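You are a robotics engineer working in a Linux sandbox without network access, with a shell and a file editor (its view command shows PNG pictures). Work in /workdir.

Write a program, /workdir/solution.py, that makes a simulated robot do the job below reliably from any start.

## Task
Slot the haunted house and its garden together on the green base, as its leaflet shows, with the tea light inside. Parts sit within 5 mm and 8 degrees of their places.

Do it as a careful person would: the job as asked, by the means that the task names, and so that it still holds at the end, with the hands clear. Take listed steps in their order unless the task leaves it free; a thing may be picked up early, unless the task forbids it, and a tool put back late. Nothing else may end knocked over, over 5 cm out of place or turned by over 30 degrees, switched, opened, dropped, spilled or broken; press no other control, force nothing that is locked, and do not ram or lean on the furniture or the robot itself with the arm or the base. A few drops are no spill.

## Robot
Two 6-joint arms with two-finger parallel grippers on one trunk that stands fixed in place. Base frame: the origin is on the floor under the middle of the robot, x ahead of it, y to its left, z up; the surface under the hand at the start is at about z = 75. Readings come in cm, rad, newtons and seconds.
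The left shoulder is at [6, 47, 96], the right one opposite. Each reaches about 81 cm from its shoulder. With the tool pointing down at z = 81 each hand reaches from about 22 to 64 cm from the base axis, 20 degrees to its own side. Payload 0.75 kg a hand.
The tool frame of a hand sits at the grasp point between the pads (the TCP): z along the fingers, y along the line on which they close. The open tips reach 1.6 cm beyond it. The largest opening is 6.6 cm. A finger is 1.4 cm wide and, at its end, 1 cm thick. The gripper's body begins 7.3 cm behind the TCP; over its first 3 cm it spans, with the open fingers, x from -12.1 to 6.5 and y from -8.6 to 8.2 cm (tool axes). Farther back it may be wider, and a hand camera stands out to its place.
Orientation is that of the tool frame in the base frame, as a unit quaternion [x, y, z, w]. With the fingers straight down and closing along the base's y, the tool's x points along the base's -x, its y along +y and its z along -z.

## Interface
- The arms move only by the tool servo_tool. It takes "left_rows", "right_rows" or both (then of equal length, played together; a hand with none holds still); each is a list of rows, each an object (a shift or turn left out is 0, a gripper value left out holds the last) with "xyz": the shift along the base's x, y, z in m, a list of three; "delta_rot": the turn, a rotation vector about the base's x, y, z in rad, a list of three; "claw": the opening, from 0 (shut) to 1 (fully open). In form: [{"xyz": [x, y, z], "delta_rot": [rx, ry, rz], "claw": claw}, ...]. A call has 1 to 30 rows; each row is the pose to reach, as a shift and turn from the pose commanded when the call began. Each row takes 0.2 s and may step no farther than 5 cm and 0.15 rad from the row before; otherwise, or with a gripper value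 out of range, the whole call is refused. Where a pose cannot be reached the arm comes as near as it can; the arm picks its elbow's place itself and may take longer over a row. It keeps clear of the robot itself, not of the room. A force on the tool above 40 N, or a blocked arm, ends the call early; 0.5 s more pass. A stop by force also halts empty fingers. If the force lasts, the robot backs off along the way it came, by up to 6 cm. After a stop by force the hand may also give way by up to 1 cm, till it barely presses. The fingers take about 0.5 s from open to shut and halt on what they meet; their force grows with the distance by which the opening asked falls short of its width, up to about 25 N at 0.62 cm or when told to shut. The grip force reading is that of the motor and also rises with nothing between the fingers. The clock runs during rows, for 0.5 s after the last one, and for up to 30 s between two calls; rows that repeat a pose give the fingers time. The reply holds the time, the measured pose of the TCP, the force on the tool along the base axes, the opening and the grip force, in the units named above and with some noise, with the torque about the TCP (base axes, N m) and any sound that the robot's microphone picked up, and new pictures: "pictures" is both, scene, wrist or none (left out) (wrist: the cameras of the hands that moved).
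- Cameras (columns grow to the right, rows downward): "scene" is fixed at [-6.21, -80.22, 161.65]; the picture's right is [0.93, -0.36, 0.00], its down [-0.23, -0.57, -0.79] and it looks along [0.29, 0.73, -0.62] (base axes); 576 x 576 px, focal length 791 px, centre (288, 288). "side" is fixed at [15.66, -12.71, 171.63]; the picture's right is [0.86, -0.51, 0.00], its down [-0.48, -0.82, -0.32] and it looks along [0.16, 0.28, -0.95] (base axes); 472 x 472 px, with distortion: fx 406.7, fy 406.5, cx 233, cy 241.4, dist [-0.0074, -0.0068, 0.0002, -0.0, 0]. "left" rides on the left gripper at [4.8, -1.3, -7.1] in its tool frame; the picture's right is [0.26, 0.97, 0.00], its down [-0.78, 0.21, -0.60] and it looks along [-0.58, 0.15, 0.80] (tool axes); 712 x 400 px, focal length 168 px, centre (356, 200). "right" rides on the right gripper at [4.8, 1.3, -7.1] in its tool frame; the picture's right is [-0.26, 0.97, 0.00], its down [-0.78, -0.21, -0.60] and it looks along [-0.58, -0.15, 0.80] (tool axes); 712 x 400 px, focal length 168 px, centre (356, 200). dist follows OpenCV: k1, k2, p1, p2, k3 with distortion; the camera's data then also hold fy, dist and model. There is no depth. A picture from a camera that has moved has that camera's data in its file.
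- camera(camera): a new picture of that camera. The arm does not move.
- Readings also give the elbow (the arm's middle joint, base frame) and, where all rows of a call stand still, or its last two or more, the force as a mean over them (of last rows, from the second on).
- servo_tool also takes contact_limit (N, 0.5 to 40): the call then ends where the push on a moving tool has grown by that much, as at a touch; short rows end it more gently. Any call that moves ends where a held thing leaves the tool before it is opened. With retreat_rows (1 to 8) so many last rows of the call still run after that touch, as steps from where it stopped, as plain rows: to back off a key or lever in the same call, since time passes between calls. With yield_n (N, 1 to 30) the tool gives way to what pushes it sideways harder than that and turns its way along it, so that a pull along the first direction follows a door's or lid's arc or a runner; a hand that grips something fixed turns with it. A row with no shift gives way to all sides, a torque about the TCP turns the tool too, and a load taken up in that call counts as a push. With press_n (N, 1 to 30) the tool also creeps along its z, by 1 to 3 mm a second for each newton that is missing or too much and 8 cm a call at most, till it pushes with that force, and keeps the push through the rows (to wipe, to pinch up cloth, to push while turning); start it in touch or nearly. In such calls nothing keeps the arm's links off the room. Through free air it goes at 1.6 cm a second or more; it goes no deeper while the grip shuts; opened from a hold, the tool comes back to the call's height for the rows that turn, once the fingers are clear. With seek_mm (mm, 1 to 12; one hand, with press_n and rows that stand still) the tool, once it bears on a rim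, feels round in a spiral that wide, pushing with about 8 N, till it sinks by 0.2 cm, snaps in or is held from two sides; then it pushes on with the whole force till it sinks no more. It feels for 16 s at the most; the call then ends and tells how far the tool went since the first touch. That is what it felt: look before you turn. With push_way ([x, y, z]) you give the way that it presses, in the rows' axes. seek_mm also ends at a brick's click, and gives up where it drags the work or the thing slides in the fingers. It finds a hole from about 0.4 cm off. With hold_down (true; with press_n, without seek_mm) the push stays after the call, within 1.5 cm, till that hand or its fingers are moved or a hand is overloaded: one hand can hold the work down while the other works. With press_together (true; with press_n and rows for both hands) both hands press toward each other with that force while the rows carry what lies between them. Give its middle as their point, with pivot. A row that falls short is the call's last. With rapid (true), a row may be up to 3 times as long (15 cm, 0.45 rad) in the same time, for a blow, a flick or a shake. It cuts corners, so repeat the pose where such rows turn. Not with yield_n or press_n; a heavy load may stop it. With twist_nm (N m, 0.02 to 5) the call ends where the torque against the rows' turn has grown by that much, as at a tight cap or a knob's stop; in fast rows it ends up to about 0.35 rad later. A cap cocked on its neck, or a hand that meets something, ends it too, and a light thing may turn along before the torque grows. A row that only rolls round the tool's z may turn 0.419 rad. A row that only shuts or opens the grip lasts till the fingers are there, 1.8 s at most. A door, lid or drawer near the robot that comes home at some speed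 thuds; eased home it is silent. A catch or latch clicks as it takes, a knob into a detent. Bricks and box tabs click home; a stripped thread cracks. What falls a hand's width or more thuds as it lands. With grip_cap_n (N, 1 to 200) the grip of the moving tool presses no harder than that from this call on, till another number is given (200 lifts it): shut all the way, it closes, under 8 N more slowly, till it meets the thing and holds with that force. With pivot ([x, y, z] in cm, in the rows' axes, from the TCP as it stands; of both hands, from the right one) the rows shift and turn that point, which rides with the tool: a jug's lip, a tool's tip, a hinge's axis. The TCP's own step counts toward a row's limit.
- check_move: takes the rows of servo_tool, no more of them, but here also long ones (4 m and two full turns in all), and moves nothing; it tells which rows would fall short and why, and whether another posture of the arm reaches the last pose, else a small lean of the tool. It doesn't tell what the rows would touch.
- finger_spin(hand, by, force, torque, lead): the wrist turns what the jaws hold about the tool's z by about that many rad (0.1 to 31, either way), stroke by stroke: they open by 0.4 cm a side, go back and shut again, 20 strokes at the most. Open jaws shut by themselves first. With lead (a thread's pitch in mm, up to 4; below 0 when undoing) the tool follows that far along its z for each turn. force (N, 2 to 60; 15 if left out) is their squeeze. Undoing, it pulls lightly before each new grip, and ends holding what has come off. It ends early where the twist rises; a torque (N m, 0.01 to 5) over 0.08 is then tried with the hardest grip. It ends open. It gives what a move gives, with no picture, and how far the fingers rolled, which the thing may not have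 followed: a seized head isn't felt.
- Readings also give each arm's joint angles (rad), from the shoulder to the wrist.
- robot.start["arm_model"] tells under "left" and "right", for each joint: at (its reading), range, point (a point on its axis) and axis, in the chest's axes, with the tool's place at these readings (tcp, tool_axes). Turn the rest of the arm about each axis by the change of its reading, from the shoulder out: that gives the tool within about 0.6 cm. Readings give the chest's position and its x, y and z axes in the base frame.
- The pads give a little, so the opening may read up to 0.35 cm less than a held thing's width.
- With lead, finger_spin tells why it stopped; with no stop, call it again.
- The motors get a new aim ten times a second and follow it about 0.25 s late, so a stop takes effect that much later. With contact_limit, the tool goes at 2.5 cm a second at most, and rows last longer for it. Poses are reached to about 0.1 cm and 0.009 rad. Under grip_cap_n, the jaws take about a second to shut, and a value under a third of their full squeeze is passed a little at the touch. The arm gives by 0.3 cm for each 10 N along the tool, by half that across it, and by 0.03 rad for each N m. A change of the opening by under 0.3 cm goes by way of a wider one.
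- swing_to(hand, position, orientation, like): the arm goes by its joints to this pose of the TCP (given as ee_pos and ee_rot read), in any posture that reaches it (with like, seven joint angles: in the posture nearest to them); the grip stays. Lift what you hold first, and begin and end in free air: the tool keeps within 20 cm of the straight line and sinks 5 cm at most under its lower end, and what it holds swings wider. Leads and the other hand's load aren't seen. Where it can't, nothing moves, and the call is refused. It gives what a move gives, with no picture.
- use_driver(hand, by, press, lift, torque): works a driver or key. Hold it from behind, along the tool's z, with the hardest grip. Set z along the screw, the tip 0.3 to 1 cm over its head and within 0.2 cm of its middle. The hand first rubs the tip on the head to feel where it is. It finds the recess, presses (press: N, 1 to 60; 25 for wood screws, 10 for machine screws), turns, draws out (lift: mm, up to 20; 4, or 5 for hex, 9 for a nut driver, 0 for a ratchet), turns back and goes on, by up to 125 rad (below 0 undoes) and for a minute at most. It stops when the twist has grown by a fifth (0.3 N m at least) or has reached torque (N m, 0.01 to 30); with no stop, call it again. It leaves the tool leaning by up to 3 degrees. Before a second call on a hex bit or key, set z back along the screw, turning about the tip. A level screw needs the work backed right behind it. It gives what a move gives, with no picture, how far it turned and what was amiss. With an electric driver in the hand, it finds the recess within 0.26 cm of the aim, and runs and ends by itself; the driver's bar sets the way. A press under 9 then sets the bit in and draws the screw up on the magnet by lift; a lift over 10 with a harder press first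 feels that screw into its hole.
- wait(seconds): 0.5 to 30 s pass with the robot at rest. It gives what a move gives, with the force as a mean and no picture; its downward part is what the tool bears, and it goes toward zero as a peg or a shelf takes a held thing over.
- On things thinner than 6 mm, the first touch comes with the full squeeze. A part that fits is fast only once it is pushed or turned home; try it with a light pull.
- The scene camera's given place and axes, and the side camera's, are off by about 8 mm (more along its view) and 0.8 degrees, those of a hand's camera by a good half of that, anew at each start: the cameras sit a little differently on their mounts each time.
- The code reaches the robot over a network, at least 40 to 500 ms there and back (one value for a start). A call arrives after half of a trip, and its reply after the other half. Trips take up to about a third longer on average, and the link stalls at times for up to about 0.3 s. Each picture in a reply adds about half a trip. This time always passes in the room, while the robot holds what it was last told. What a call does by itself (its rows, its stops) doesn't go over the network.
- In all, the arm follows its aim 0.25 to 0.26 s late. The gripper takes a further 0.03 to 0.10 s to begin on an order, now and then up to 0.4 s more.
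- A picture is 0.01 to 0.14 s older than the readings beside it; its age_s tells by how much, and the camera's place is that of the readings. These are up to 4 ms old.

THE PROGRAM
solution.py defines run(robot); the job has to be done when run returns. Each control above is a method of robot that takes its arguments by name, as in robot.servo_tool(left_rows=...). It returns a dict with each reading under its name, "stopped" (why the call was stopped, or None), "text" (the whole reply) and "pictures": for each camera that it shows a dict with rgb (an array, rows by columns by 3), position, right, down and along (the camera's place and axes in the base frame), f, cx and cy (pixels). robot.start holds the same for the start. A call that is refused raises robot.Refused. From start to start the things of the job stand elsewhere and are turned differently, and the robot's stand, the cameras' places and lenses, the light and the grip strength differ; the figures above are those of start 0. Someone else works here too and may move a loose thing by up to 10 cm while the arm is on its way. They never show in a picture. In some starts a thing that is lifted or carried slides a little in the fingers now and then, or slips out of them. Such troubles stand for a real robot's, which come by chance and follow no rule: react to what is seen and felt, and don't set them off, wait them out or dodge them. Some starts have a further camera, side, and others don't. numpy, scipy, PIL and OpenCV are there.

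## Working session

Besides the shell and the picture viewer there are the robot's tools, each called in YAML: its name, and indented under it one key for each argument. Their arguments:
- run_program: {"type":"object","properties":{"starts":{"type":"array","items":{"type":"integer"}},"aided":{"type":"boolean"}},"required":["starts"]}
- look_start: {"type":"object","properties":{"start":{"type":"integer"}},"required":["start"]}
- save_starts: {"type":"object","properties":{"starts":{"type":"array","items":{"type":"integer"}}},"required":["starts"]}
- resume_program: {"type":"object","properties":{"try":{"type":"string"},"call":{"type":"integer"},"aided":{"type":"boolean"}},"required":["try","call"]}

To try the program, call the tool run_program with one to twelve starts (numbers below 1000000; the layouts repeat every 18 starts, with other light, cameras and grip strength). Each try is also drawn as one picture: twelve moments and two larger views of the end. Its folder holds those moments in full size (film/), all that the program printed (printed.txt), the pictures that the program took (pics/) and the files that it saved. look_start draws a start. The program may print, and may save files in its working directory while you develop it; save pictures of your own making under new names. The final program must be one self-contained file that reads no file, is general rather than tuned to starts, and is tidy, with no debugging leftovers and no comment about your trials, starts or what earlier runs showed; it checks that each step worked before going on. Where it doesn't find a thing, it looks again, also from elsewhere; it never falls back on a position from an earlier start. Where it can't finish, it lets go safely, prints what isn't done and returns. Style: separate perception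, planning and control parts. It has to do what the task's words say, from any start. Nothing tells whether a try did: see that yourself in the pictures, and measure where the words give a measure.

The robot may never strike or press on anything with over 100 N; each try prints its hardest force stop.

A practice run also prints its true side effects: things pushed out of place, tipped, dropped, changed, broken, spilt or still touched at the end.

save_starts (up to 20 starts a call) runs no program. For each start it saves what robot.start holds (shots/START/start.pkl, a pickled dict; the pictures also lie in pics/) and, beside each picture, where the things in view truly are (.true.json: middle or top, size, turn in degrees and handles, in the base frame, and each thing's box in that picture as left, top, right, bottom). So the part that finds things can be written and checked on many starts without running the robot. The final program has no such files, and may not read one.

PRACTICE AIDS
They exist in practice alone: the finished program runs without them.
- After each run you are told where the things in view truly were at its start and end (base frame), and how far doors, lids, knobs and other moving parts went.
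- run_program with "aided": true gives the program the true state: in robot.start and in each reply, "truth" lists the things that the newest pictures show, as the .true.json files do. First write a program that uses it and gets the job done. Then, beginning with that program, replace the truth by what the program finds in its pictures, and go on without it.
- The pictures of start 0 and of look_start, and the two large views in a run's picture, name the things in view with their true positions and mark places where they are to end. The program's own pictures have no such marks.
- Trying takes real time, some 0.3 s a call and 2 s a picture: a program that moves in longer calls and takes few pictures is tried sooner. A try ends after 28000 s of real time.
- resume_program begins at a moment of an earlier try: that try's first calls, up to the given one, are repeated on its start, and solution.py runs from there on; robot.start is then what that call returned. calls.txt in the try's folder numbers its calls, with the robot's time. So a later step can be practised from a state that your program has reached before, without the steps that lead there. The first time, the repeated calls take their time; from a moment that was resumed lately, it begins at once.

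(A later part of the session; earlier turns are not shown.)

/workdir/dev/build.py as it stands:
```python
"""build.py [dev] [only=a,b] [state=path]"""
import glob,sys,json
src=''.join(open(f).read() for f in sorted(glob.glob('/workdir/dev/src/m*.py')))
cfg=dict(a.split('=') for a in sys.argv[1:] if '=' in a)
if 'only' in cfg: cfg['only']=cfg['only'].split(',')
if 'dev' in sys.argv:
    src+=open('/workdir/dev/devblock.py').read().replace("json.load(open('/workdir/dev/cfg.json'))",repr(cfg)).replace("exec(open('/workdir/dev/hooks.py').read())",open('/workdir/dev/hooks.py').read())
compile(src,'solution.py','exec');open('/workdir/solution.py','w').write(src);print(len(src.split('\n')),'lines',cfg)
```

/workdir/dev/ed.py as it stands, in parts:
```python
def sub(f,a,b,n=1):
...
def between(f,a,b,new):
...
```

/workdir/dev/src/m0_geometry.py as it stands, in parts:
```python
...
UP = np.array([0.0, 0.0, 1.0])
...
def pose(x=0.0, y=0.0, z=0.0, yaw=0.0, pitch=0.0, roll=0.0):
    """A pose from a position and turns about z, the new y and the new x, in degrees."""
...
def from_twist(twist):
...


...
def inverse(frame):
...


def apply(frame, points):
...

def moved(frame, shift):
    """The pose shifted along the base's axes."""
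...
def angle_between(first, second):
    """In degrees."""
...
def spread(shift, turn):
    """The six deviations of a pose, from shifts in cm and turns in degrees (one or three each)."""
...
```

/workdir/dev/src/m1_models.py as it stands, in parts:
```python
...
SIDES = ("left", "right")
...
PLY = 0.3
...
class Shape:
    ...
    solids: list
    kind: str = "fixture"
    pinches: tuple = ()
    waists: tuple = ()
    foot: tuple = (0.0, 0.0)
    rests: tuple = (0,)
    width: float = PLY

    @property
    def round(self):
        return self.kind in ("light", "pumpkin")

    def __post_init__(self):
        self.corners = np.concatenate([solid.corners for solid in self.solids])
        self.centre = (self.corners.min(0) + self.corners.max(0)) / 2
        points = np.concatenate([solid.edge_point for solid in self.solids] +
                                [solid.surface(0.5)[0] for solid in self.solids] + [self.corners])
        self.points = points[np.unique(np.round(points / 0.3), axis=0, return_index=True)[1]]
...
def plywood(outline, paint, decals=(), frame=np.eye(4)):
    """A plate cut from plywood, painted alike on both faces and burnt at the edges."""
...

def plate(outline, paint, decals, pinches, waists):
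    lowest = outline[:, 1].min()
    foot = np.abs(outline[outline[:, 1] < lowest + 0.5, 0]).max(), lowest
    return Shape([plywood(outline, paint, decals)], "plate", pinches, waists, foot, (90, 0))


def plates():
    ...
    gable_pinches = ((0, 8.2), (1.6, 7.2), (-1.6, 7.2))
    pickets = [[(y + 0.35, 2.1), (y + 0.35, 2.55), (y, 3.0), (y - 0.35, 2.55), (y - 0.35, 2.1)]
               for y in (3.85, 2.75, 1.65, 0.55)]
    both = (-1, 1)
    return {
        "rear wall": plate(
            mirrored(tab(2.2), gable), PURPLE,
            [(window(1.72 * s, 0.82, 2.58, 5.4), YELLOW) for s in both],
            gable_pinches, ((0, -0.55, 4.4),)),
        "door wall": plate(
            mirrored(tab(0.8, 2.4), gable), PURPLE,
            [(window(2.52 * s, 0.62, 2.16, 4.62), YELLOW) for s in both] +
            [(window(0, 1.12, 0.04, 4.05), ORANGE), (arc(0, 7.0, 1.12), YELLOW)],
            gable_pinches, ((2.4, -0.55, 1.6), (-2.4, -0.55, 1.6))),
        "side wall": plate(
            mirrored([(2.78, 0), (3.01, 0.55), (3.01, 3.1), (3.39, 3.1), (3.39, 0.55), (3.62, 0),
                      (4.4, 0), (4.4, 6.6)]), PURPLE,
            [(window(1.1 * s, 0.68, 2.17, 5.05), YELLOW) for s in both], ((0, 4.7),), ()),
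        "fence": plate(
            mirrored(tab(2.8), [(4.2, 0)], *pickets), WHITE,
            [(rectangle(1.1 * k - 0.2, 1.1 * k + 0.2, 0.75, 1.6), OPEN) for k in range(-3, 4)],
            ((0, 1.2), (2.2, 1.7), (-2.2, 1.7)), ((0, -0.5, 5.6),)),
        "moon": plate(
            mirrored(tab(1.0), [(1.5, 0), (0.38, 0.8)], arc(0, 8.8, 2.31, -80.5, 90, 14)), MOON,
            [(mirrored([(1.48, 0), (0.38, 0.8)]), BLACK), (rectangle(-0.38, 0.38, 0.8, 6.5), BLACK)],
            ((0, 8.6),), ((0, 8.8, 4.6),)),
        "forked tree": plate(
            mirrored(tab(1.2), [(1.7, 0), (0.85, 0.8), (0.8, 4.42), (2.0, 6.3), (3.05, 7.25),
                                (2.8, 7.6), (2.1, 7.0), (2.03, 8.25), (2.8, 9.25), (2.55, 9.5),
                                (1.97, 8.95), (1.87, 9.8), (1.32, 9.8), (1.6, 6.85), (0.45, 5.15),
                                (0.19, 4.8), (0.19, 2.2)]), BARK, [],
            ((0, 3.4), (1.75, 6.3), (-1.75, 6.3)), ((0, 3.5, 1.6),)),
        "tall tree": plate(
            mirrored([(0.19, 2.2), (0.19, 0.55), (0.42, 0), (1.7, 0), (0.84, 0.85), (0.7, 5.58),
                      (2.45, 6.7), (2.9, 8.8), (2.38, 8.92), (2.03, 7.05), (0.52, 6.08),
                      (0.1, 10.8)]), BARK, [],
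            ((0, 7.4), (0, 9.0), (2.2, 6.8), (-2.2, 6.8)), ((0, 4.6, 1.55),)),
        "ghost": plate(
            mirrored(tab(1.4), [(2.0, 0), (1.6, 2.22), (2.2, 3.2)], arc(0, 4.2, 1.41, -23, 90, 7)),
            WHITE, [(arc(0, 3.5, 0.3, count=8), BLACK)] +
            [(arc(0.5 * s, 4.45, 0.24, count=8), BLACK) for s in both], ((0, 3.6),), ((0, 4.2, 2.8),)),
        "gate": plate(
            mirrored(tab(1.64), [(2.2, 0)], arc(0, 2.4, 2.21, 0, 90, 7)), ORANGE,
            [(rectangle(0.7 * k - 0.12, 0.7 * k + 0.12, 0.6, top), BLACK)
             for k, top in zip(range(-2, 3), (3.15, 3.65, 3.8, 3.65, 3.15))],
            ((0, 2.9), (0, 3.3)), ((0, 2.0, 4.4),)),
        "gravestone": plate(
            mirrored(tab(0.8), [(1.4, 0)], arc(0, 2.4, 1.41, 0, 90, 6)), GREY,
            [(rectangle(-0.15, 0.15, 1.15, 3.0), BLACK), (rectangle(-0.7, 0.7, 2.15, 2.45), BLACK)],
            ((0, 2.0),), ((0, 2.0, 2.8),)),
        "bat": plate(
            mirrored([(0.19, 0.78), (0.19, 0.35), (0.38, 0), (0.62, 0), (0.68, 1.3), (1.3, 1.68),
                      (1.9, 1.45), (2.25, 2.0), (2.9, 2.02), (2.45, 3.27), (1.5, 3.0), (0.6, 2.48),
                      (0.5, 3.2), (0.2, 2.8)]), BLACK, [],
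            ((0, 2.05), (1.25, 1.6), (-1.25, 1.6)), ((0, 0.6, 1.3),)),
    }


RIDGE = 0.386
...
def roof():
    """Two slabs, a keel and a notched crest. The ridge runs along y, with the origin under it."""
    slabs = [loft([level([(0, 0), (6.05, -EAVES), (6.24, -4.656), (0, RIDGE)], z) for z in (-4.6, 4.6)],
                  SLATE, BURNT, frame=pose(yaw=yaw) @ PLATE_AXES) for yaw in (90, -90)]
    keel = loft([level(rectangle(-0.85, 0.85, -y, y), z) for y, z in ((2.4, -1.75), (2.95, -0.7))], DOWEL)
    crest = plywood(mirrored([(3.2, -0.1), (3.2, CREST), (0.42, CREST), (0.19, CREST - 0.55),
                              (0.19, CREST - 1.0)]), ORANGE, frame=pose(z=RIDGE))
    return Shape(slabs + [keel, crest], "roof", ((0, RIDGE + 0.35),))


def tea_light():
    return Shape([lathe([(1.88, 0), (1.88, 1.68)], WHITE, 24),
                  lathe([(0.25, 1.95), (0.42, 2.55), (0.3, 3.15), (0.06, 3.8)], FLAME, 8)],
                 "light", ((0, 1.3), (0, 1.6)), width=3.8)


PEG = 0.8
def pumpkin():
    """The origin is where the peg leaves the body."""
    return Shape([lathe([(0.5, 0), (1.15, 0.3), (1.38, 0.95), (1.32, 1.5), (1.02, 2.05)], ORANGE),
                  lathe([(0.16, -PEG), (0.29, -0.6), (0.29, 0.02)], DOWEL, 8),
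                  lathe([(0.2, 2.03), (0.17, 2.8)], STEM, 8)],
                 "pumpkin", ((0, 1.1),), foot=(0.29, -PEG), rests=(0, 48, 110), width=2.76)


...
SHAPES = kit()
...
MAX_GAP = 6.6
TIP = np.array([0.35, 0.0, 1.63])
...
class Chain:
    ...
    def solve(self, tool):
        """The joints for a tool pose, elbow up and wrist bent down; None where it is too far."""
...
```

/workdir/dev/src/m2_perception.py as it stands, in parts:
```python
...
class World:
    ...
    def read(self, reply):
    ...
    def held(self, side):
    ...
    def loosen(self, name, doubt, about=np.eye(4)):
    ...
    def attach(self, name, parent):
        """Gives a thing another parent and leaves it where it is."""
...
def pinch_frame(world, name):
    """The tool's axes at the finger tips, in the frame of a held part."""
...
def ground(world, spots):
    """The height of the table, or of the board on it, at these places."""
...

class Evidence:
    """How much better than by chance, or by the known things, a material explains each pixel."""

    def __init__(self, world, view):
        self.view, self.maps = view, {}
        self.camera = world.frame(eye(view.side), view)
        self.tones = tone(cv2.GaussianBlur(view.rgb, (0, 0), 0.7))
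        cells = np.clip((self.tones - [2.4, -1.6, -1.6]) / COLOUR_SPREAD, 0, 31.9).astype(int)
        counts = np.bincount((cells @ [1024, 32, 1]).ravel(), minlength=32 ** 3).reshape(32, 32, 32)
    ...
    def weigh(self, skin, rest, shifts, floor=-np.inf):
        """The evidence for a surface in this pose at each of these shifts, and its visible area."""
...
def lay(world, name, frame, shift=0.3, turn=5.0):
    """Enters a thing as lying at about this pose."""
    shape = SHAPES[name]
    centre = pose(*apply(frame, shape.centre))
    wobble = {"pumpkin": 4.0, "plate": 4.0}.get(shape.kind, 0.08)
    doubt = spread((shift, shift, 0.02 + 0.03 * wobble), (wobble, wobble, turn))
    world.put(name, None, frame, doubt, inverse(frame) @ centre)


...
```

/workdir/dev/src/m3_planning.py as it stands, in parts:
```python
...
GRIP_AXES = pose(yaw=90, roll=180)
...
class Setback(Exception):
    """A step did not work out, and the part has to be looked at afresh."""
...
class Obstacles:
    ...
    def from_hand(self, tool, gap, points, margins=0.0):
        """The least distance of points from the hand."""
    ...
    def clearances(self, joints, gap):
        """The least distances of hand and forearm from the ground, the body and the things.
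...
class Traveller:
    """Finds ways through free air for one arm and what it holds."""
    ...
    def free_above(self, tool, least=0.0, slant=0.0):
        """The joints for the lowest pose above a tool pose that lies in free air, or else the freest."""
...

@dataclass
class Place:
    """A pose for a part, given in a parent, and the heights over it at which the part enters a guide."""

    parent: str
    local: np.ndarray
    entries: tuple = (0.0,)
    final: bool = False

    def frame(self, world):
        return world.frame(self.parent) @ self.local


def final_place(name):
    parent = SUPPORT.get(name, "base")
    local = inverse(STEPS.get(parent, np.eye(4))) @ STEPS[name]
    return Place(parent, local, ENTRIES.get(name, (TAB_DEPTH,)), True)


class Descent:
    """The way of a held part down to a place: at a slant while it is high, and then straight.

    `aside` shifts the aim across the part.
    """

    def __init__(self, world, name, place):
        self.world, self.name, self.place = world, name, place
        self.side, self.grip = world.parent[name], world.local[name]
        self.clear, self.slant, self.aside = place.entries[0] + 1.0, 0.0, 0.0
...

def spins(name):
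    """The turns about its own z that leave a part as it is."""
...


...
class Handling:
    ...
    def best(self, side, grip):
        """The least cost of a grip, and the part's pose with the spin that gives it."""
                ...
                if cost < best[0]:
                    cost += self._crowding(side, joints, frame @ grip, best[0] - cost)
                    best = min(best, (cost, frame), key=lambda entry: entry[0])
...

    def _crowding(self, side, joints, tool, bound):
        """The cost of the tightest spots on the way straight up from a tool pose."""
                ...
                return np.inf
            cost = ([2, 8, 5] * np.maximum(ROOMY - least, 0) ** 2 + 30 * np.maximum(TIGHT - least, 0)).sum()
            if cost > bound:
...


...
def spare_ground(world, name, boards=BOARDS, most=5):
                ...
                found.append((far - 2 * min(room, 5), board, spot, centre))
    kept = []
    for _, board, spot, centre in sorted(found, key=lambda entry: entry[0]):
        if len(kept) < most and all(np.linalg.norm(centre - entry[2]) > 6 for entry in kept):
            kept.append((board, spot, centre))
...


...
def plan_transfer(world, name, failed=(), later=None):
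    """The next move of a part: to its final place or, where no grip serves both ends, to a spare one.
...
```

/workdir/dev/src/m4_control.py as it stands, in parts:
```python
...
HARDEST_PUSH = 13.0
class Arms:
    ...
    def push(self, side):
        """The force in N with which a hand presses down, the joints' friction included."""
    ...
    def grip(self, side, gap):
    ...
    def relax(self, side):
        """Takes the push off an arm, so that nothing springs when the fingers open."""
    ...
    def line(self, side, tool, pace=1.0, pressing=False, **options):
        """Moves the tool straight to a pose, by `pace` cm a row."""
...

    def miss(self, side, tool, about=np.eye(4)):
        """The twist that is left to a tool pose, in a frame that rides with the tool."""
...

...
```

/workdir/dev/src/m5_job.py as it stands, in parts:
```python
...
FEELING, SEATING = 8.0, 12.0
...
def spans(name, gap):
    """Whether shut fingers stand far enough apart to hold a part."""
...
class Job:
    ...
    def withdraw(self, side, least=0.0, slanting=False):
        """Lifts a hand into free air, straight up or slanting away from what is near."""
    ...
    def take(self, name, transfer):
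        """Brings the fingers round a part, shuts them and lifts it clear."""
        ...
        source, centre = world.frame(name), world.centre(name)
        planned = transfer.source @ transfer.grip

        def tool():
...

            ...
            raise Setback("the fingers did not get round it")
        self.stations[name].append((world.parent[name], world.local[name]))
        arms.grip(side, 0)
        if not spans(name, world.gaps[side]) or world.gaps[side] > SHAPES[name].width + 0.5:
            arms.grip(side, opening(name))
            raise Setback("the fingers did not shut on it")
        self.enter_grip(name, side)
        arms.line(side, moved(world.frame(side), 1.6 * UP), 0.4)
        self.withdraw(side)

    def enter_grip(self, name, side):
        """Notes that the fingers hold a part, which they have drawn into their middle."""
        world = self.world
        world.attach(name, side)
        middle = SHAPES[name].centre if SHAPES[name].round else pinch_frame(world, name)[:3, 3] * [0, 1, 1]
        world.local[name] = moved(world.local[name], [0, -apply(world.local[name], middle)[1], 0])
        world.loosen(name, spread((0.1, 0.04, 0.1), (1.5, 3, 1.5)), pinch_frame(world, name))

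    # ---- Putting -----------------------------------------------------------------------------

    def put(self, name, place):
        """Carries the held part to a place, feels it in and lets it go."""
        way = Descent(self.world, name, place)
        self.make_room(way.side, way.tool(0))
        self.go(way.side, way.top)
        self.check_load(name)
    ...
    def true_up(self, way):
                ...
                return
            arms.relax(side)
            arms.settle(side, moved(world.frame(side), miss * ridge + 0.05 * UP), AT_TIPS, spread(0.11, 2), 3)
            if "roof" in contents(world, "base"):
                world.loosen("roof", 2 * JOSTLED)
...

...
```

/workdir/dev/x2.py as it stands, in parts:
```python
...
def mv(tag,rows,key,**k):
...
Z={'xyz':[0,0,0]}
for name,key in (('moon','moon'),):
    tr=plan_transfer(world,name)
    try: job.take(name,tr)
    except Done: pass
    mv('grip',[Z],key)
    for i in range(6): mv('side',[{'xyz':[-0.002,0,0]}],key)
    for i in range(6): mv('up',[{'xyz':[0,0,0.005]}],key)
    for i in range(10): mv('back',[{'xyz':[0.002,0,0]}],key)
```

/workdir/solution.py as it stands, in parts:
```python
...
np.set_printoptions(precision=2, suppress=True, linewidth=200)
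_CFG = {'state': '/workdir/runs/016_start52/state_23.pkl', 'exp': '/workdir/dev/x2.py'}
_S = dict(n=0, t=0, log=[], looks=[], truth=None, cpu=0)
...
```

resume_program:
  try: "016_start52"
  call: 23
  aided: true

```text
start 52: the program ran to its end; ended at 140 s after 29 calls; force stops 0; side effects: house moon is still touched; picture: runs/020_start52/film.png
truly, at the start (base frame, cm): slotted lawn base middle [43.7, 9.0, 75.7], turned -89.0 degrees; rear house wall middle [57.5, 34.5, 81.2], turned -90.0 degrees; door house wall middle [53.3, 34.5, 81.2], turned -90.0 degrees; short house wall middle [49.1, 34.5, 78.8], turned -90.0 degrees; short house wall middle [44.9, 34.5, 78.8], turned -90.0 degrees; plywood bat middle [45.8, -17.8, 77.2], turned -90.0 degrees; forked tree middle [54.2, -9.8, 80.9], turned -90.0 degrees; tall tree middle [54.2, -18.4, 80.9], turned -90.0 degrees; plywood moon middle [58.4, -14.0, 81.5], turned -90.0 degrees; plywood ghost middle [50.0, -18.0, 78.8], turned -90.0 degrees; plywood gravestone middle [45.8, -9.8, 77.9], turned -90.0 degrees; picket fence middle [40.7, 34.5, 77.4], turned -90.0 degrees; picket fence middle [36.5, 34.5, 77.4], turned -90.0 degrees; garden gate middle [50.0, -9.8, 78.3], turned -90.0 degrees; wooden pumpkin middle [34.3, -9.9, 76.8], turned -151.0 degrees; wooden pumpkin middle [32.4, -17.7, 76.8], turned -64.0 degrees
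truly, at the end (base frame, cm): slotted lawn base middle [43.7, 9.0, 75.7], turned -89.0 degrees; rear house wall middle [57.5, 34.5, 81.2], turned -90.0 degrees; door house wall middle [53.3, 34.5, 81.2], turned -90.0 degrees; short house wall middle [49.1, 34.5, 78.8], turned -90.0 degrees; short house wall middle [44.9, 34.5, 78.8], turned -90.0 degrees; plywood bat middle [45.8, -17.8, 77.2], turned -90.0 degrees; forked tree middle [54.2, -9.8, 80.9], turned -90.0 degrees; tall tree middle [54.2, -18.4, 80.9], turned -90.0 degrees; plywood moon middle [58.8, -13.2, 84.2], turned -90.0 degrees; plywood ghost middle [50.0, -18.0, 78.8], turned -90.0 degrees; plywood gravestone middle [45.8, -9.8, 77.9], turned -90.0 degrees; picket fence middle [40.7, 34.5, 77.4], turned -90.0 degrees; picket fence middle [36.5, 34.5, 77.4], turned -90.0 degrees; garden gate middle [50.0, -9.8, 78.3], turned -90.0 degrees; wooden pumpkin middle [34.3, -9.9, 76.8], turned -151.0 degrees; wooden pumpkin middle [32.4, -17.7, 76.8], turned -64.0 degrees
grip [58.71, -15.05, 87.31] [-5.9, -1.7, 2.4] 0.23 [([58.4, -14.0, 81.5], -90.0, 0, [75.5, 87.6])] 
side [58.71, -15.07, 87.3] [7.0, 1.9, 5.6] 0.23 [([58.4, -14.0, 81.5], -90.0, 0, [75.5, 87.6])] 
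side [58.53, -15.1, 87.24] [9.4, 3.2, 6.4] 0.23 [([58.3, -14.0, 81.5], -90.0, 1, [75.5, 87.6])] 
side [58.6, -15.06, 87.34] [9.8, 3.3, 5.0] 0.23 [([58.3, -14.1, 81.5], -90.0, 1, [75.5, 87.6])] 
side [58.54, -15.13, 87.37] [11.7, 4.3, 4.4] 0.23 [([58.2, -14.1, 81.5], -90.0, 2, [75.5, 87.6])] 
side [58.29, -15.1, 87.34] [11.8, 5.8, 2.2] 0.24 [([58.2, -14.1, 81.5], -90.0, 2, [75.5, 87.6])] 
side [58.19, -15.2, 87.28] [12.7, 5.7, 1.8] 0.28 [([58.1, -14.1, 81.5], -90.0, 3, [75.5, 87.6])] 
up [58.16, -15.24, 87.28] [14.0, 6.5, -1.1] 0.27 [([58.1, -14.2, 81.5], -90.0, 3, [75.5, 87.6])] 
up [58.21, -15.26, 87.39] [7.9, 4.1, -3.1] 0.29 [([58.1, -14.2, 81.6], -90.0, 3, [75.5, 87.6])] 
up [58.04, -15.5, 87.42] [8.2, 3.3, -5.4] 0.34 [([58.0, -14.3, 81.6], -90.0, 4, [75.5, 87.7])] 
up [58.01, -15.69, 87.35] [7.1, 2.1, -8.5] 0.34 [([58.0, -14.4, 81.6], -90.0, 5, [75.5, 87.7])] 
up [58.2, -15.95, 87.95] [7.9, 1.8, -6.4] 0.32 [([58.1, -14.5, 82.1], -90.0, 5, [75.9, 88.3])] 
up [57.67, -15.71, 88.61] [3.1, 1.0, -1.3] 0.23 [([57.4, -14.3, 82.8], -90.0, 5, [76.6, 89.0])] 
back [57.38, -15.1, 89.1] [-4.3, -1.8, -1.4] 0.23 [([57.1, -13.7, 83.3], -90.0, 5, [77.1, 89.5])] 
back [57.65, -15.04, 89.6] [-6.8, -2.5, -1.1] 0.23 [([57.3, -13.6, 83.8], -90.0, 5, [77.6, 90.0])] 
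back [57.81, -14.82, 89.98] [-9.6, -3.8, -0.2] 0.23 [([57.5, -13.4, 84.2], -90.0, 5, [78.0, 90.5])] 
back [57.9, -14.85, 90.06] [-10.1, -4.6, 0.1] 0.23 [([57.7, -13.4, 84.2], -90.0, 5, [78.0, 90.5])] 
back [58.12, -14.69, 90.08] [-9.6, -4.0, -0.4] 0.23 [([57.8, -13.3, 84.3], -90.0, 5, [78.1, 90.5])] 
back [58.2, -14.69, 90.1] [-10.6, -3.6, -0.6] 0.23 [([58.0, -13.3, 84.3], -90.0, 5, [78.1, 90.5])] 
back [58.46, -14.7, 90.07] [-10.5, -4.3, -1.4] 0.23 [([58.2, -13.2, 84.3], -90.0, 5, [78.1, 90.5])] 
back [58.7, -14.77, 90.14] [-9.2, -2.8, 0.2] 0.23 [([58.4, -13.3, 84.3], -90.0, 5, [78.1, 90.5])] 
back [58.92, -14.86, 90.02] [-10.1, -3.7, 0.0] 0.23 [([58.6, -13.2, 84.2], -90.0, 5, [78.0, 90.4])] 
back [59.11, -14.5, 90.0] [-10.3, -4.1, -1.6] 0.23 [([58.8, -13.2, 84.2], -90.0, 5, [78.0, 90.4])]
```

```bash
cd /workdir; python3 - <<'E'
s=open('dev/x2.py').read()
s=s[:s.index("for name,key in")]+'''
for name,key in (('moon','moon'),):
    tr=plan_transfer(world,name)
    try: job.take(name,tr)
    except Done: pass
    mv('grip',[Z],key)
    for i in range(5):
        mv('twist',[{'xyz':[-0.001,0,0],'delta_rot':[0,0.03,0]}],key)
    for i in range(5): rep=mv('up',[{'xyz':[0,0,0.006]}],key)
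    if rep['right_wrist_force'][2]<-10:
        for i in range(5): mv('untwist',[{'xyz':[0.001,0,0],'delta_rot':[0,-0.03,0]}],key)
        for i in range(5): mv('untwist more',[{'xyz':[0.002,0,0],'delta_rot':[0,-0.02,0]}],key)
'''
open('dev/x2.py','w').write(s)
E
python3 dev/build.py dev state=/workdir/runs/016_start52/state_23.pkl exp=/workdir/dev/x2.py
```

```text
2598 lines {'state': '/workdir/runs/016_start52/state_23.pkl', 'exp': '/workdir/dev/x2.py'}
```

resume_program:
  try: "016_start52"
  call: 23
  aided: true

```text
start 52: the program ran to its end; ended at 130 s after 17 calls; force stops 0; side effects: house moon is still touched; picture: runs/021_start52/film.png
truly, at the start (base frame, cm): slotted lawn base middle [43.7, 9.0, 75.7], turned -89.0 degrees; rear house wall middle [57.5, 34.5, 81.2], turned -90.0 degrees; door house wall middle [53.3, 34.5, 81.2], turned -90.0 degrees; short house wall middle [49.1, 34.5, 78.8], turned -90.0 degrees; short house wall middle [44.9, 34.5, 78.8], turned -90.0 degrees; plywood bat middle [45.8, -17.8, 77.2], turned -90.0 degrees; forked tree middle [54.2, -9.8, 80.9], turned -90.0 degrees; tall tree middle [54.2, -18.4, 80.9], turned -90.0 degrees; plywood moon middle [58.4, -14.0, 81.5], turned -90.0 degrees; plywood ghost middle [50.0, -18.0, 78.8], turned -90.0 degrees; plywood gravestone middle [45.8, -9.8, 77.9], turned -90.0 degrees; picket fence middle [40.7, 34.5, 77.4], turned -90.0 degrees; picket fence middle [36.5, 34.5, 77.4], turned -90.0 degrees; garden gate middle [50.0, -9.8, 78.3], turned -90.0 degrees; wooden pumpkin middle [34.3, -9.9, 76.8], turned -151.0 degrees; wooden pumpkin middle [32.4, -17.7, 76.8], turned -64.0 degrees
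truly, at the end (base frame, cm): slotted lawn base middle [43.7, 9.0, 75.7], turned -89.0 degrees; rear house wall middle [57.5, 34.5, 81.2], turned -90.0 degrees; door house wall middle [53.3, 34.5, 81.2], turned -90.0 degrees; short house wall middle [49.1, 34.5, 78.8], turned -90.0 degrees; short house wall middle [44.9, 34.5, 78.8], turned -90.0 degrees; plywood bat middle [45.8, -17.8, 77.2], turned -90.0 degrees; forked tree middle [54.2, -9.8, 80.9], turned -90.0 degrees; tall tree middle [54.2, -18.4, 80.9], turned -90.0 degrees; plywood moon middle [57.3, -14.1, 83.9], turned -94.0 degrees; plywood ghost middle [50.0, -18.0, 78.8], turned -90.0 degrees; plywood gravestone middle [45.8, -9.8, 77.9], turned -90.0 degrees; picket fence middle [40.7, 34.5, 77.4], turned -90.0 degrees; picket fence middle [36.5, 34.5, 77.4], turned -90.0 degrees; garden gate middle [50.0, -9.8, 78.3], turned -90.0 degrees; wooden pumpkin middle [34.3, -9.9, 76.8], turned -151.0 degrees; wooden pumpkin middle [32.4, -17.7, 76.8], turned -64.0 degrees
grip [58.81, -14.97, 87.58] [6.6, 2.2, 5.5] 0.22 [([58.4, -14.0, 81.5], -91.0, 0, [75.5, 87.6])] 
twist [58.74, -14.87, 87.45] [-6.0, -2.0, -0.7] 0.22 [([58.4, -14.1, 81.5], -90.0, 0, [75.5, 87.6])] 
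twist [58.79, -15.11, 87.6] [-3.8, -1.7, -0.2] 0.23 [([58.4, -14.1, 81.5], -90.0, 1, [75.5, 87.6])] 
twist [58.97, -15.06, 87.67] [-3.1, 0.0, -0.2] 0.25 [([58.5, -14.2, 81.5], -90.0, 1, [75.5, 87.6])] 
twist [58.98, -15.22, 87.62] [-2.0, 0.0, -0.4] 0.31 [([58.6, -14.3, 81.6], -90.0, 3, [75.5, 87.7])] 
twist [59.07, -15.54, 87.65] [-3.0, -0.1, -0.7] 0.34 [([58.6, -14.4, 81.6], -91.0, 4, [75.4, 87.8])] 
up [58.98, -15.73, 87.63] [-5.1, -1.7, -4.1] 0.41 [([58.6, -14.5, 81.6], -91.0, 5, [75.5, 87.8])] 
up [58.91, -15.9, 87.75] [-1.9, -1.3, -6.0] 0.43 [([58.5, -14.5, 81.7], -91.0, 5, [75.5, 87.9])] 
up [58.33, -15.59, 88.67] [-3.3, -2.3, 0.8] 0.23 [([57.4, -14.2, 82.7], -93.0, 10, [76.5, 88.8])] 
up [58.19, -15.47, 89.19] [-7.0, -3.5, -1.6] 0.23 [([57.3, -14.1, 83.2], -93.0, 10, [77.0, 89.3])] 
up [58.26, -15.44, 89.87] [-8.1, -2.8, -1.0] 0.23 [([57.3, -14.1, 83.8], -94.0, 10, [77.6, 89.9])]
```

```bash
cd /workdir; cat dev/ed.py; sed -n 1,60p dev/src/m0_geometry.py; cat dev/fake.py; grep -n "\.width\|opening(\|spans(\|pinches\|waists" dev/src/*.py dev/hooks.py dev/fake.py | grep -v "^dev/src/m1"
```

```text
def sub(f,a,b,n=1):
    import glob
    p=glob.glob('/workdir/dev/src/'+f+'*')[0] if not f.startswith('/') else f;s=open(p).read();assert s.count(a)>=1,(f,a);assert n!=1 or s.count(a)==1,(f,a,s.count(a));open(p,'w').write(s.replace(a,b))
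def between(f,a,b,new):
    import glob
    p=glob.glob('/workdir/dev/src/'+f+'*')[0];s=open(p).read();assert s.count(a)==1,(a,s.count(a));i=s.index(a);j=s.index(b,i+1) if b else len(s);open(p,'w').write(s[:i]+new+s[j:])
"""Builds the haunted house kit on its green base, in the order of the leaflet.

The file has five parts: geometry, the models of kit and hands, perception, planning and control,
followed by the job that ties them together. Lengths are in cm, poses are 4 x 4 matrices and a
twist is a shift followed by a rotation vector.
"""

import contextlib
import copy
import functools
import itertools
from dataclasses import dataclass, replace

import cv2
import numpy as np
from scipy.ndimage import gaussian_filter, gaussian_filter1d
from scipy.spatial import cKDTree
from scipy.spatial.transform import Rotation
from scipy.special import ndtr

# ==================================================================================================
# Geometry
# ==================================================================================================

UP = np.array([0.0, 0.0, 1.0])
CROSS = np.cross(np.eye(3), np.eye(3)[:, None]).reshape(3, 9)


def pose(x=0.0, y=0.0, z=0.0, yaw=0.0, pitch=0.0, roll=0.0):
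    """A pose from a position and turns about z, the new y and the new x, in degrees."""
    result = np.eye(4)
    result[:3, 3] = x, y, z
    if yaw or pitch or roll:
        result[:3, :3] = Rotation.from_euler("ZYX", [yaw, pitch, roll], degrees=True).as_matrix()
    return result


def from_twist(twist):
    result = np.eye(4)
    result[:3, :3] = cv2.Rodrigues(np.array(twist[3:], float))[0]
    result[:3, 3] = twist[:3]
    return result


def to_twist(motion):
    return np.r_[motion[:3, 3], Rotation.from_matrix(motion[:3, :3]).as_rotvec()]


def inverse(frame):
    result = np.eye(4)
    result[:3, :3] = frame[:3, :3].T
    result[:3, 3] = -frame[:3, :3].T @ frame[:3, 3]
    return result


def apply(frame, points):
    return np.asarray(points) @ frame[:3, :3].T + frame[:3, 3]


def moved(frame, shift):
"""kinematic stand-in: no pictures; the world is its own truth"""
import sys;sys.path.insert(0,'dev')
import eng
from eng import *
from truth import truth
model=pickle.load(open('/workdir/dev/model.pkl','rb'))
class Fake:
    class Refused(Exception): pass
    def __init__(s,k):
        s.start=pickle.load(open(f'shots/{k}/start.pkl','rb'));s.start['arm_model']=model
        s.ch={a:Chain(model[a],np.array([0,0,96.])) for a in SIDES}
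        s.q={a:np.array(s.start[a+'_joint angles'])[Chain.JOINTS] for a in SIDES};s.c={a:s.q[a].copy() for a in SIDES}
        s.gap={a:6.6 for a in SIDES};s.calls=0;s.rows=0;s.pics=0;s.job=None;s.minclear=9;s.floor=None
    def servo_tool(s,pictures=None,contact_limit=None,**rows):
        s.calls+=1;w=s.job.world
        for key,rs in rows.items():
            a=key[:-5];T0=s.ch[a].forward(s.c[a]);last=T0;assert 1<=len(rs)<=30;s.rows+=len(rs)
            for r in rs:
                T=moved(T0,100*np.array(r['xyz']));T[:3,:3]=Rotation.from_rotvec(r.get('delta_rot',[0,0,0])).as_matrix()@T0[:3,:3]
                st=to_twist(inverse(last)@T);assert np.linalg.norm(st[:3])<5 and np.linalg.norm(st[3:])<.15,st;last=T
                c=s.ch[a].solve(T);assert c is not None
                if np.abs(c-s.c[a]).max()>.5: print('   JUMP',a,c,s.c[a])
                s.c[a]=c;q=np.clip(s.q[a],c-DEAD_BAND,c+DEAD_BAND)
                n=w.held(a)
                if n and s.floor is not None and (z1:=(s.ch[a].forward(q)@w.local[n])[2,3])<s.floor-.05:
                    z0=(s.ch[a].forward(s.q[a])@w.local[n])[2,3];s.q[a]=s.q[a]+np.clip((z0-s.floor)/(z0-z1),0,1)*(q-s.q[a])
                else: s.q[a]=q
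                if 'claw' in r: s.gap[a]=r['claw']*6.6 if r['claw']>0 else s.width
            if pictures: s.pics+=1
        rep={'stopped':None,'text':'','pictures':{a:None for a in SIDES}}
        for a in SIDES: rep[a+'_wrist_force']=[0,0,np.clip(2+12*(s.ch[a].forward(s.q[a])-s.ch[a].forward(np.clip(s.q[a],s.c[a]-DEAD_BAND,s.c[a]+DEAD_BAND)))[2,3],-3,30)];rep[a+'_joint angles']=np.insert(s.q[a],2,0);rep[a+'_finger_gap']=s.gap[a]
        return rep
def layout(k):
    T=truth(k);g=lambda n:[t for t in T if n in t['name']];L={}
    l=g('lawn')[0];L['base']=pose(*l['centre'][:2],76.5,yaw=l['yaw']+90)
    L['wall rack']=pose(g('rear')[0]['centre'][0]-10.5,g('rear')[0]['centre'][1],76.5);L['garden rack']=G=pose(g('moon')[0]['centre'][0]-8.8,g('moon')[0]['centre'][1],76.5)
    L['roof']=pose(l['centre'][0]+16,l['centre'][1]+4,75+EAVES,yaw=90+l['yaw']+90)
    L['tea light']=pose(G[0,3]+8,G[1,3]+15,75)
    for n,p in zip(('first pumpkin','second pumpkin'),sorted(g('pump'),key=lambda p:np.hypot(p['centre'][0]-6,p['centre'][1]-47))):
        tip=0 if p['tilt']<10 else 48 if p['tilt']<80 else 110
        L[n]=moved(resting(SHAPES[n],tip,p['yaw']),[*p['centre'][:2],75])
    return L
def layall(w,n,T):
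    r=contents(w,n);lay(w,n,T)
    for p,pl in r.items(): w.put(p,n,pl,IN_SLOT)
def main(k):
    R=Fake(k);J=Job(R);R.job=J;L=layout(k);w=J.world
    eng.track=lambda *a:Sighting(50,1)
    def find(world,views,name,around=None,guesses=(),least=0,decoys=()):
        if name not in world.local: layall(world,name,L[name])
        return True
    eng.find=find
    put0=Job.put;take0=Job.take
    def put(name,place):
        side=w.parent[name]
        R.floor=place.frame(w)[2,3];T=place.frame(w)@inverse(w.local[name]);q=w.chains[side].solve(T);print(f'   put {name} {side}','clear',Obstacles(w,side,name,False).clearances(q,opening(name,True)),'lean %.0f'%angle_between(T[:3,2],-UP),T[:3,3],T[:3,0],place.parent,place.final,'' if place.final else place.local[:3,3])
        try: put0(J,name,place)
        finally: R.floor=None
        L[name]=w.frame(name)
    def take(name,tr):
        R.width=SHAPES[name].width;T=tr.source@tr.grip
        print(f'   take {name} {tr.side} lean {angle_between(T[:3,2],-UP):.0f} stretch {stretch(w.chains[tr.side],T):.2f}',w.chains[tr.side].solve(T),'pinch',apply(tr.grip,TIP))
        take0(J,name,tr)
    J.put=put;J.take=take
    t=time.time();fit0=J.fit
    def fit(n,*a,**kw):
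        t1=time.time();c=R.calls,R.rows,R.pics
        ok=fit0(n,*a,**kw);print(k,n,ok,'cpu %.1f'%(time.time()-t1),'calls',R.calls-c[0],'rows',R.rows-c[1],'pics',R.pics-c[2],flush=True)
        return ok
    J.fit=fit;J.run()
    print('TOTAL',k,time.time()-t,R.calls,R.rows,R.pics)
if __name__=='__main__':
    for k in sys.argv[1:]: main(int(k))
dev/src/m3_planning.py:251:def opening(name, releasing=False):
dev/src/m3_planning.py:254:    return min(MAX_GAP, shape.width + ((1.8, 1.1) if shape.round else (1.6, 0.8))[releasing])
dev/src/m3_planning.py:263:            for rank, (y, z) in enumerate(shape.pinches) for twist in askew
dev/src/m3_planning.py:285:        self.gap = opening(name, not taking)
dev/src/m5_job.py:31:def spans(name, gap):
dev/src/m5_job.py:33:    return gap > max(SHAPES[name].width - 0.9, 0.07)
dev/src/m5_job.py:206:        return self.world.parent[name] in SIDES and spans(name, self.world.gaps[self.world.parent[name]])
dev/src/m5_job.py:236:        self.go(side, Traveller(world, side, opening(name), False).free_above(planned, 2), opening(name))
dev/src/m5_job.py:248:        if not spans(name, world.gaps[side]) or world.gaps[side] > SHAPES[name].width + 0.5:
dev/src/m5_job.py:249:            arms.grip(side, opening(name))
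dev/src/m5_job.py:395:        arms.grip(side, opening(name, releasing=True))
dev/src/m5_job.py:496:            arms.grip(side, opening(name, releasing=True))
dev/fake.py:28:                if 'claw' in r: s.gap[a]=r['claw']*6.6 if r['claw']>0 else s.width
dev/fake.py:56:        R.floor=place.frame(w)[2,3];T=place.frame(w)@inverse(w.local[name]);q=w.chains[side].solve(T);print(f'   put {name} {side}','clear',Obstacles(w,side,name,False).clearances(q,opening(name,True)),'lean %.0f'%angle_between(T[:3,2],-UP),T[:3,3],T[:3,0],place.parent,place.final,'' if place.final else place.local[:3,3])
dev/fake.py:61:        R.width=SHAPES[name].width;T=tr.source@tr.grip
```

```bash
cd /workdir; cp -r dev/src dev/bak/src8 2>/dev/null; cat > /tmp/e1.py <<'E'
import sys;sys.path.insert(0,'/workdir/dev')
from ed import *
sub('m0',"from scipy.spatial import cKDTree","from scipy.optimize import linprog\nfrom scipy.spatial import cKDTree")
between('m1','@dataclass\nclass Shape:','    @property\n    def round','''@dataclass
class Hold:
    """A place on a part for the finger tips, what they span there and how much it is shunned."""

    y: float
    z: float
    width: float = PLY
    cost: float = 0.0


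@dataclass
class Shape:
    """What a thing looks like and how it may be held.

    A plate stands in its own y-z plane with its shoulders at z = 0. `pinches` are the holds for
    fingers that close along x, and `waists` those on the edges of a plate that has fallen flat.
    `foot` is the half width and the lowest z of what goes into a slot. `rests` are the ways in which
    it may lie on a level surface, as the turn about its y in degrees.
    """

    solids: list
    kind: str = "fixture"
    pinches: tuple = ()
    waists: tuple = ()
    foot: tuple = (0.0, 0.0)
    rests: tuple = (0,)

''')
sub('m1','''def plate(outline, paint, decals, pinches, waists):
    lowest''','''def plate(outline, paint, decals, pinches, waists=()):
    """A flat part, with the (y, z) of its pinches, the best first, and the (z, width) of its waists."""
    lowest''')
sub('m1','''    return Shape([plywood(outline, paint, decals)], "plate", pinches, waists, foot, (90, 0))''',
'''    return Shape([plywood(outline, paint, decals)], "plate",
                 tuple(Hold(y, z, PLY, 0.7 * rank) for rank, (y, z) in enumerate(pinches)),
                 tuple(Hold(0, z, width) for z, width in waists), foot, (90, 0))''')
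sub('m1',"gable_pinches, ((0, -0.55, 4.4),)),","gable_pinches),")
sub('m1',"gable_pinches, ((2.4, -0.55, 1.6), (-2.4, -0.55, 1.6))),","gable_pinches),")
sub('m1',"((0, 4.7),), ()),","((0, 4.7),)),")
sub('m1',"(-2.2, 1.7)), ((0, -0.5, 5.6),)),","(-2.2, 1.7))),")
sub('m1',"((0, 8.8, 4.6),)","((8.8, 4.6), (5.2, 0.76), (3.2, 0.76))")
sub('m1',"((0, 3.5, 1.6),)","((3.5, 1.6), (2.2, 1.65))")
sub('m1',"((0, 4.6, 1.55),)","((4.6, 1.45), (3.3, 1.55))")
sub('m1',"((0, 4.2, 2.8),)","((4.3, 2.8), (2.1, 3.3))")
sub('m1',"((0, 2.0, 4.4),)","((2.0, 4.4),)")
sub('m1',"((0, 2.0, 2.8),)","((2.0, 2.8),)")
sub('m1',"((0, 0.6, 1.3),)","((0.75, 1.3),)")
sub('m1','"roof", ((0, RIDGE + 0.35),))','"roof", (Hold(0, RIDGE + 0.35),))')
sub('m1','''def tea_light():
    return''','''def tea_light():
    """Where the fingers find no room beside its body, they take it by its plastic flame."""
    return''')
sub('m1','"light", ((0, 1.3), (0, 1.6)), width=3.8)','"light", (Hold(0, 1.3, 3.8), Hold(0, 1.6, 3.8, 1.0), Hold(0, 2.65, 0.8, 2.5)), rests=(0, 90, 132))')
sub('m1','"pumpkin", ((0, 1.1),), foot=(0.29, -PEG), rests=(0, 48, 110), width=2.76)','"pumpkin", (Hold(0, 1.1, 2.76),), foot=(0.29, -PEG), rests=(0, 48, 110))')

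# perception
sub('m2','''class Evidence:''','''def bedded(world, shape, frame):
    """The pose to which a shape settles from about this one, where it may lie across a board's edge."""
    for _ in range(2):
        points = apply(frame, shape.points[::2])
        middle = points.mean(0)
        rise, along_x, along_y = linprog(
            [1, 0, 0], -np.c_[np.ones(len(points)), (points - middle)[:, :2]], points[:, 2] - ground(world, points),
            bounds=[(None, None), (-0.3, 0.3), (-0.3, 0.3)]).x
        frame = from_twist([*middle + rise * UP, along_y, -along_x, 0]) @ moved(frame, -middle)
    return frame


class Evidence:''')
sub('m2','''    kept = []
    for total, frame in sorted(found, key=lambda entry: -entry[0]):
        if len(kept) < most''','''    if shape.kind in ("plate", "roof"):
        around = np.array(list(itertools.product(np.arange(-1.5, 1.6, 0.5), np.arange(-1.5, 1.6, 0.5), [0])))
        for _, frame in sorted(found, key=lambda entry: -entry[0])[:120:3]:
            if np.ptp(ground(world, apply(frame, shape.corners))):
                frame = bedded(world, shape, frame)
                total = sum(evidence.weigh(skin, frame, around)[0] for evidence in evidences)
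                found.append((total.max(), bedded(world, shape, moved(frame, around[total.argmax()]))))
    kept = []
    for total, frame in sorted(found, key=lambda entry: -entry[0]):
        if len(kept) < most''')
sub('m2','''    wobble = {"pumpkin": 4.0, "plate": 4.0}.get(shape.kind, 0.08)
''','''    steady = shape.kind not in ("pumpkin", "plate") and angle_between(frame[:3, 2], UP) < 1.5
    wobble = 0.08 if steady else 4.0 if shape.round else 2.5
''')

# planning
between('m3','def opening(name','def spins(name)','''def edgewise(name, grip):
    """Whether a grip, the tool's pose in a part's frame, is one on the edges of a plate."""
    return SHAPES[name].kind == "plate" and abs(grip[1, 1]) > 0.7


def pad(name):
    """The point of the tool that comes to a part's hold."""
    return TIP - 0.5 * SHAPES[name].round * UP


def hold_of(name, grip):
    _, y, z = apply(grip, pad(name))
    holds = SHAPES[name].waists if edgewise(name, grip) else SHAPES[name].pinches
    return min(holds, key=lambda hold: np.hypot(hold.y - y, hold.z - z))


def opening(name, grip, releasing=False):
    """The gap with which the fingers come to a part, or leave it."""
    width = hold_of(name, grip).width
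    return min(MAX_GAP, width + ((1.8, 1.1) if width > PLY else (1.6, 0.8))[releasing])


def grips(name, frame):
    """The ways to take a part that lies in this pose, each as a grip and a cost.

    A plate that lies flat is taken by its edges, with the lower corner of the slanting finger tips.
    """
    shape = SHAPES[name]
    if shape.kind == "plate" and abs(frame[2, 0]) > 0.7:
        return [(pose(0, hold.y, hold.z, pitch=sign * slope, roll=180) @
                 pose(*-TIP - [sign * 0.49 * (slope != 90), 0, 0]), hold.cost)
                for hold in shape.waists for sign in (-1, 1) for slope in (33, 39, 45, 51, 57, 72, 90, 108, 126)]
    limit = 162 if shape.kind == "pumpkin" or angle_between(frame[:3, 2], UP) > 45 else 45
    return [(pose(0, hold.y, hold.z, pitch=twist, roll=tilt) @ GRIP_AXES @ pose(*-pad(name)),
             hold.cost + abs(twist) / 4)
            for hold in shape.pinches for twist in ((0, -22, 22, -44, 44) if shape.kind == "pumpkin" else (0,))
            for tilt in range(-limit, limit + 1, 18 if twist else 9)]


''')
sub('m3','''        self.gap = opening(name, not taking)
''','''        self.taking = taking
''')
sub('m3',"self._crowding(side, joints, frame @ grip, best[0] - cost)","self._crowding(side, joints, frame, grip, best[0] - cost)")
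between('m3','    def _crowding(','            cost = ([2, 8, 5]','''    def _crowding(self, side, joints, frame, grip, bound):
        """The cost of the tightest spots on the way straight up from a grip."""
        obstacles, least, cost = self.obstacles[side], np.full(3, np.inf), 0.0
        tool, gap = frame @ grip, opening(self.name, grip, not self.taking)
        away = -tool[:3, 2] if edgewise(self.name, grip) else UP
        for height in (0, 1.5, 3.5, 6, 9):
            joints = self.chains[side].solve(moved(tool, height * UP)) if height else joints
            if joints is None:
                return cost if height > 6 else np.inf
            least = np.minimum(least, obstacles.clearances(joints, gap))
            if least.min() < -0.1 or obstacles.from_hand(moved(tool, height * away), gap, self.own) < 0.03:
                return np.inf
''')

# job
sub('m5','''def spans(name, gap):
    """Whether shut fingers stand far enough apart to hold a part."""
    return gap > max(SHAPES[name].width - 0.9, 0.07)''','''def spans(name, grip, gap):
    """Whether shut fingers stand far enough apart to hold a part."""
    return gap > max(hold_of(name, grip).width - 0.9, 0.07)''')
sub('m5','''        return self.world.parent[name] in SIDES and spans(name, self.world.gaps[self.world.parent[name]])''',
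'''        side = self.world.parent[name]
        return side in SIDES and spans(name, inverse(self.world.local[name]), self.world.gaps[side])''')
sub('m5','''        planned = transfer.source @ transfer.grip
''','''        planned, gap = transfer.source @ transfer.grip, opening(name, transfer.grip)
''')
sub('m5',"Traveller(world, side, opening(name), False).free_above(planned, 2), opening(name))","Traveller(world, side, gap, False).free_above(planned, 2), gap)")
between('m5','        self.stations[name].append((world.parent[name], world.local[name]))\n        arms.grip(side, 0)','    # ---- Putting','''        self.stations[name].append((world.parent[name], world.local[name]))
        if edgewise(name, transfer.grip):
            arms.touch_down(side, 0.6, FEELING - 2)
        arms.grip(side, 0)
        if not spans(name, transfer.grip, world.gaps[side]) or world.gaps[side] > hold_of(name, transfer.grip).width + 0.5:
            arms.grip(side, gap)
            raise Setback("the fingers did not shut on it")
        arms.relax(side)
        self.enter_grip(name, side)
        if not arms.draw_out(side, 1.6):
            arms.grip(side, gap)
            world.put(name, *self.stations[name][-1], spread(0.2, 2))
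            raise Setback("it sticks")
        self.withdraw(side)

    def enter_grip(self, name, side):
        """Notes that the fingers hold a part, which they have drawn into their middle."""
        world = self.world
        world.attach(name, side)
        hold = hold_of(name, inverse(world.local[name]))
        world.local[name] = moved(world.local[name], [0, -apply(world.local[name], (0, hold.y, hold.z))[1], 0])
        world.loosen(name, spread((0.1, 0.04, 0.1), (1.5, 3, 1.5)), pinch_frame(world, name))

''')
sub('m5','''        arms.relax(side)
        arms.grip(side, opening(name, releasing=True))
        world.put(name, board''','''        arms.relax(side)
        arms.grip(side, opening(name, inverse(world.local[name]), releasing=True))
        world.put(name, board''')
sub('m5',"            arms.grip(side, opening(name, releasing=True))","            arms.grip(side, opening(name, inverse(world.local[name]), releasing=True))")
sub('m4','''    def miss(self, side''','''    def touch_down(self, side, most, force):
        """Lowers the tool in short steps, by so much at most, till it presses with about this force."""
        start = self.world.frame(side)
        for depth in np.arange(0.2, most + 0.1, 0.2):
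            if self.push(side) < force:
                self.line(side, moved(start, -depth * UP), pressing=True)

    def draw_out(self, side, height):
        """Lifts what a hand grips and, if it sticks, rocks it to and fro. Returns whether it came free."""
        start = self.world.frame(side)
        for aside in (0, 0.4, -0.4, 0.8, -0.8):
            self.line(side, moved(start, height * UP + aside * start[:3, 1]), 0.4, pressing=True)
            if self.push(side) > -HARDEST_PUSH + 4 or self.world.frame(side)[2, 3] > start[2, 3] + 0.7 * height:
                return True
        self.relax(side)
        return False

    def miss(self, side''')
E
python3 /tmp/e1.py; sed -n '/^def plan_transfer/,/^def hemmed_in/p' dev/src/m3_planning.py | head -5
```

```text
def plan_transfer(world, name, failed=(), later=None):
    """The next move of a part: to its final place or, where no grip serves both ends, to a spare one.

    Grips like the `failed` (side, grip) cost more. Given a `later` world, the part is set aside on a rack.
    """
```

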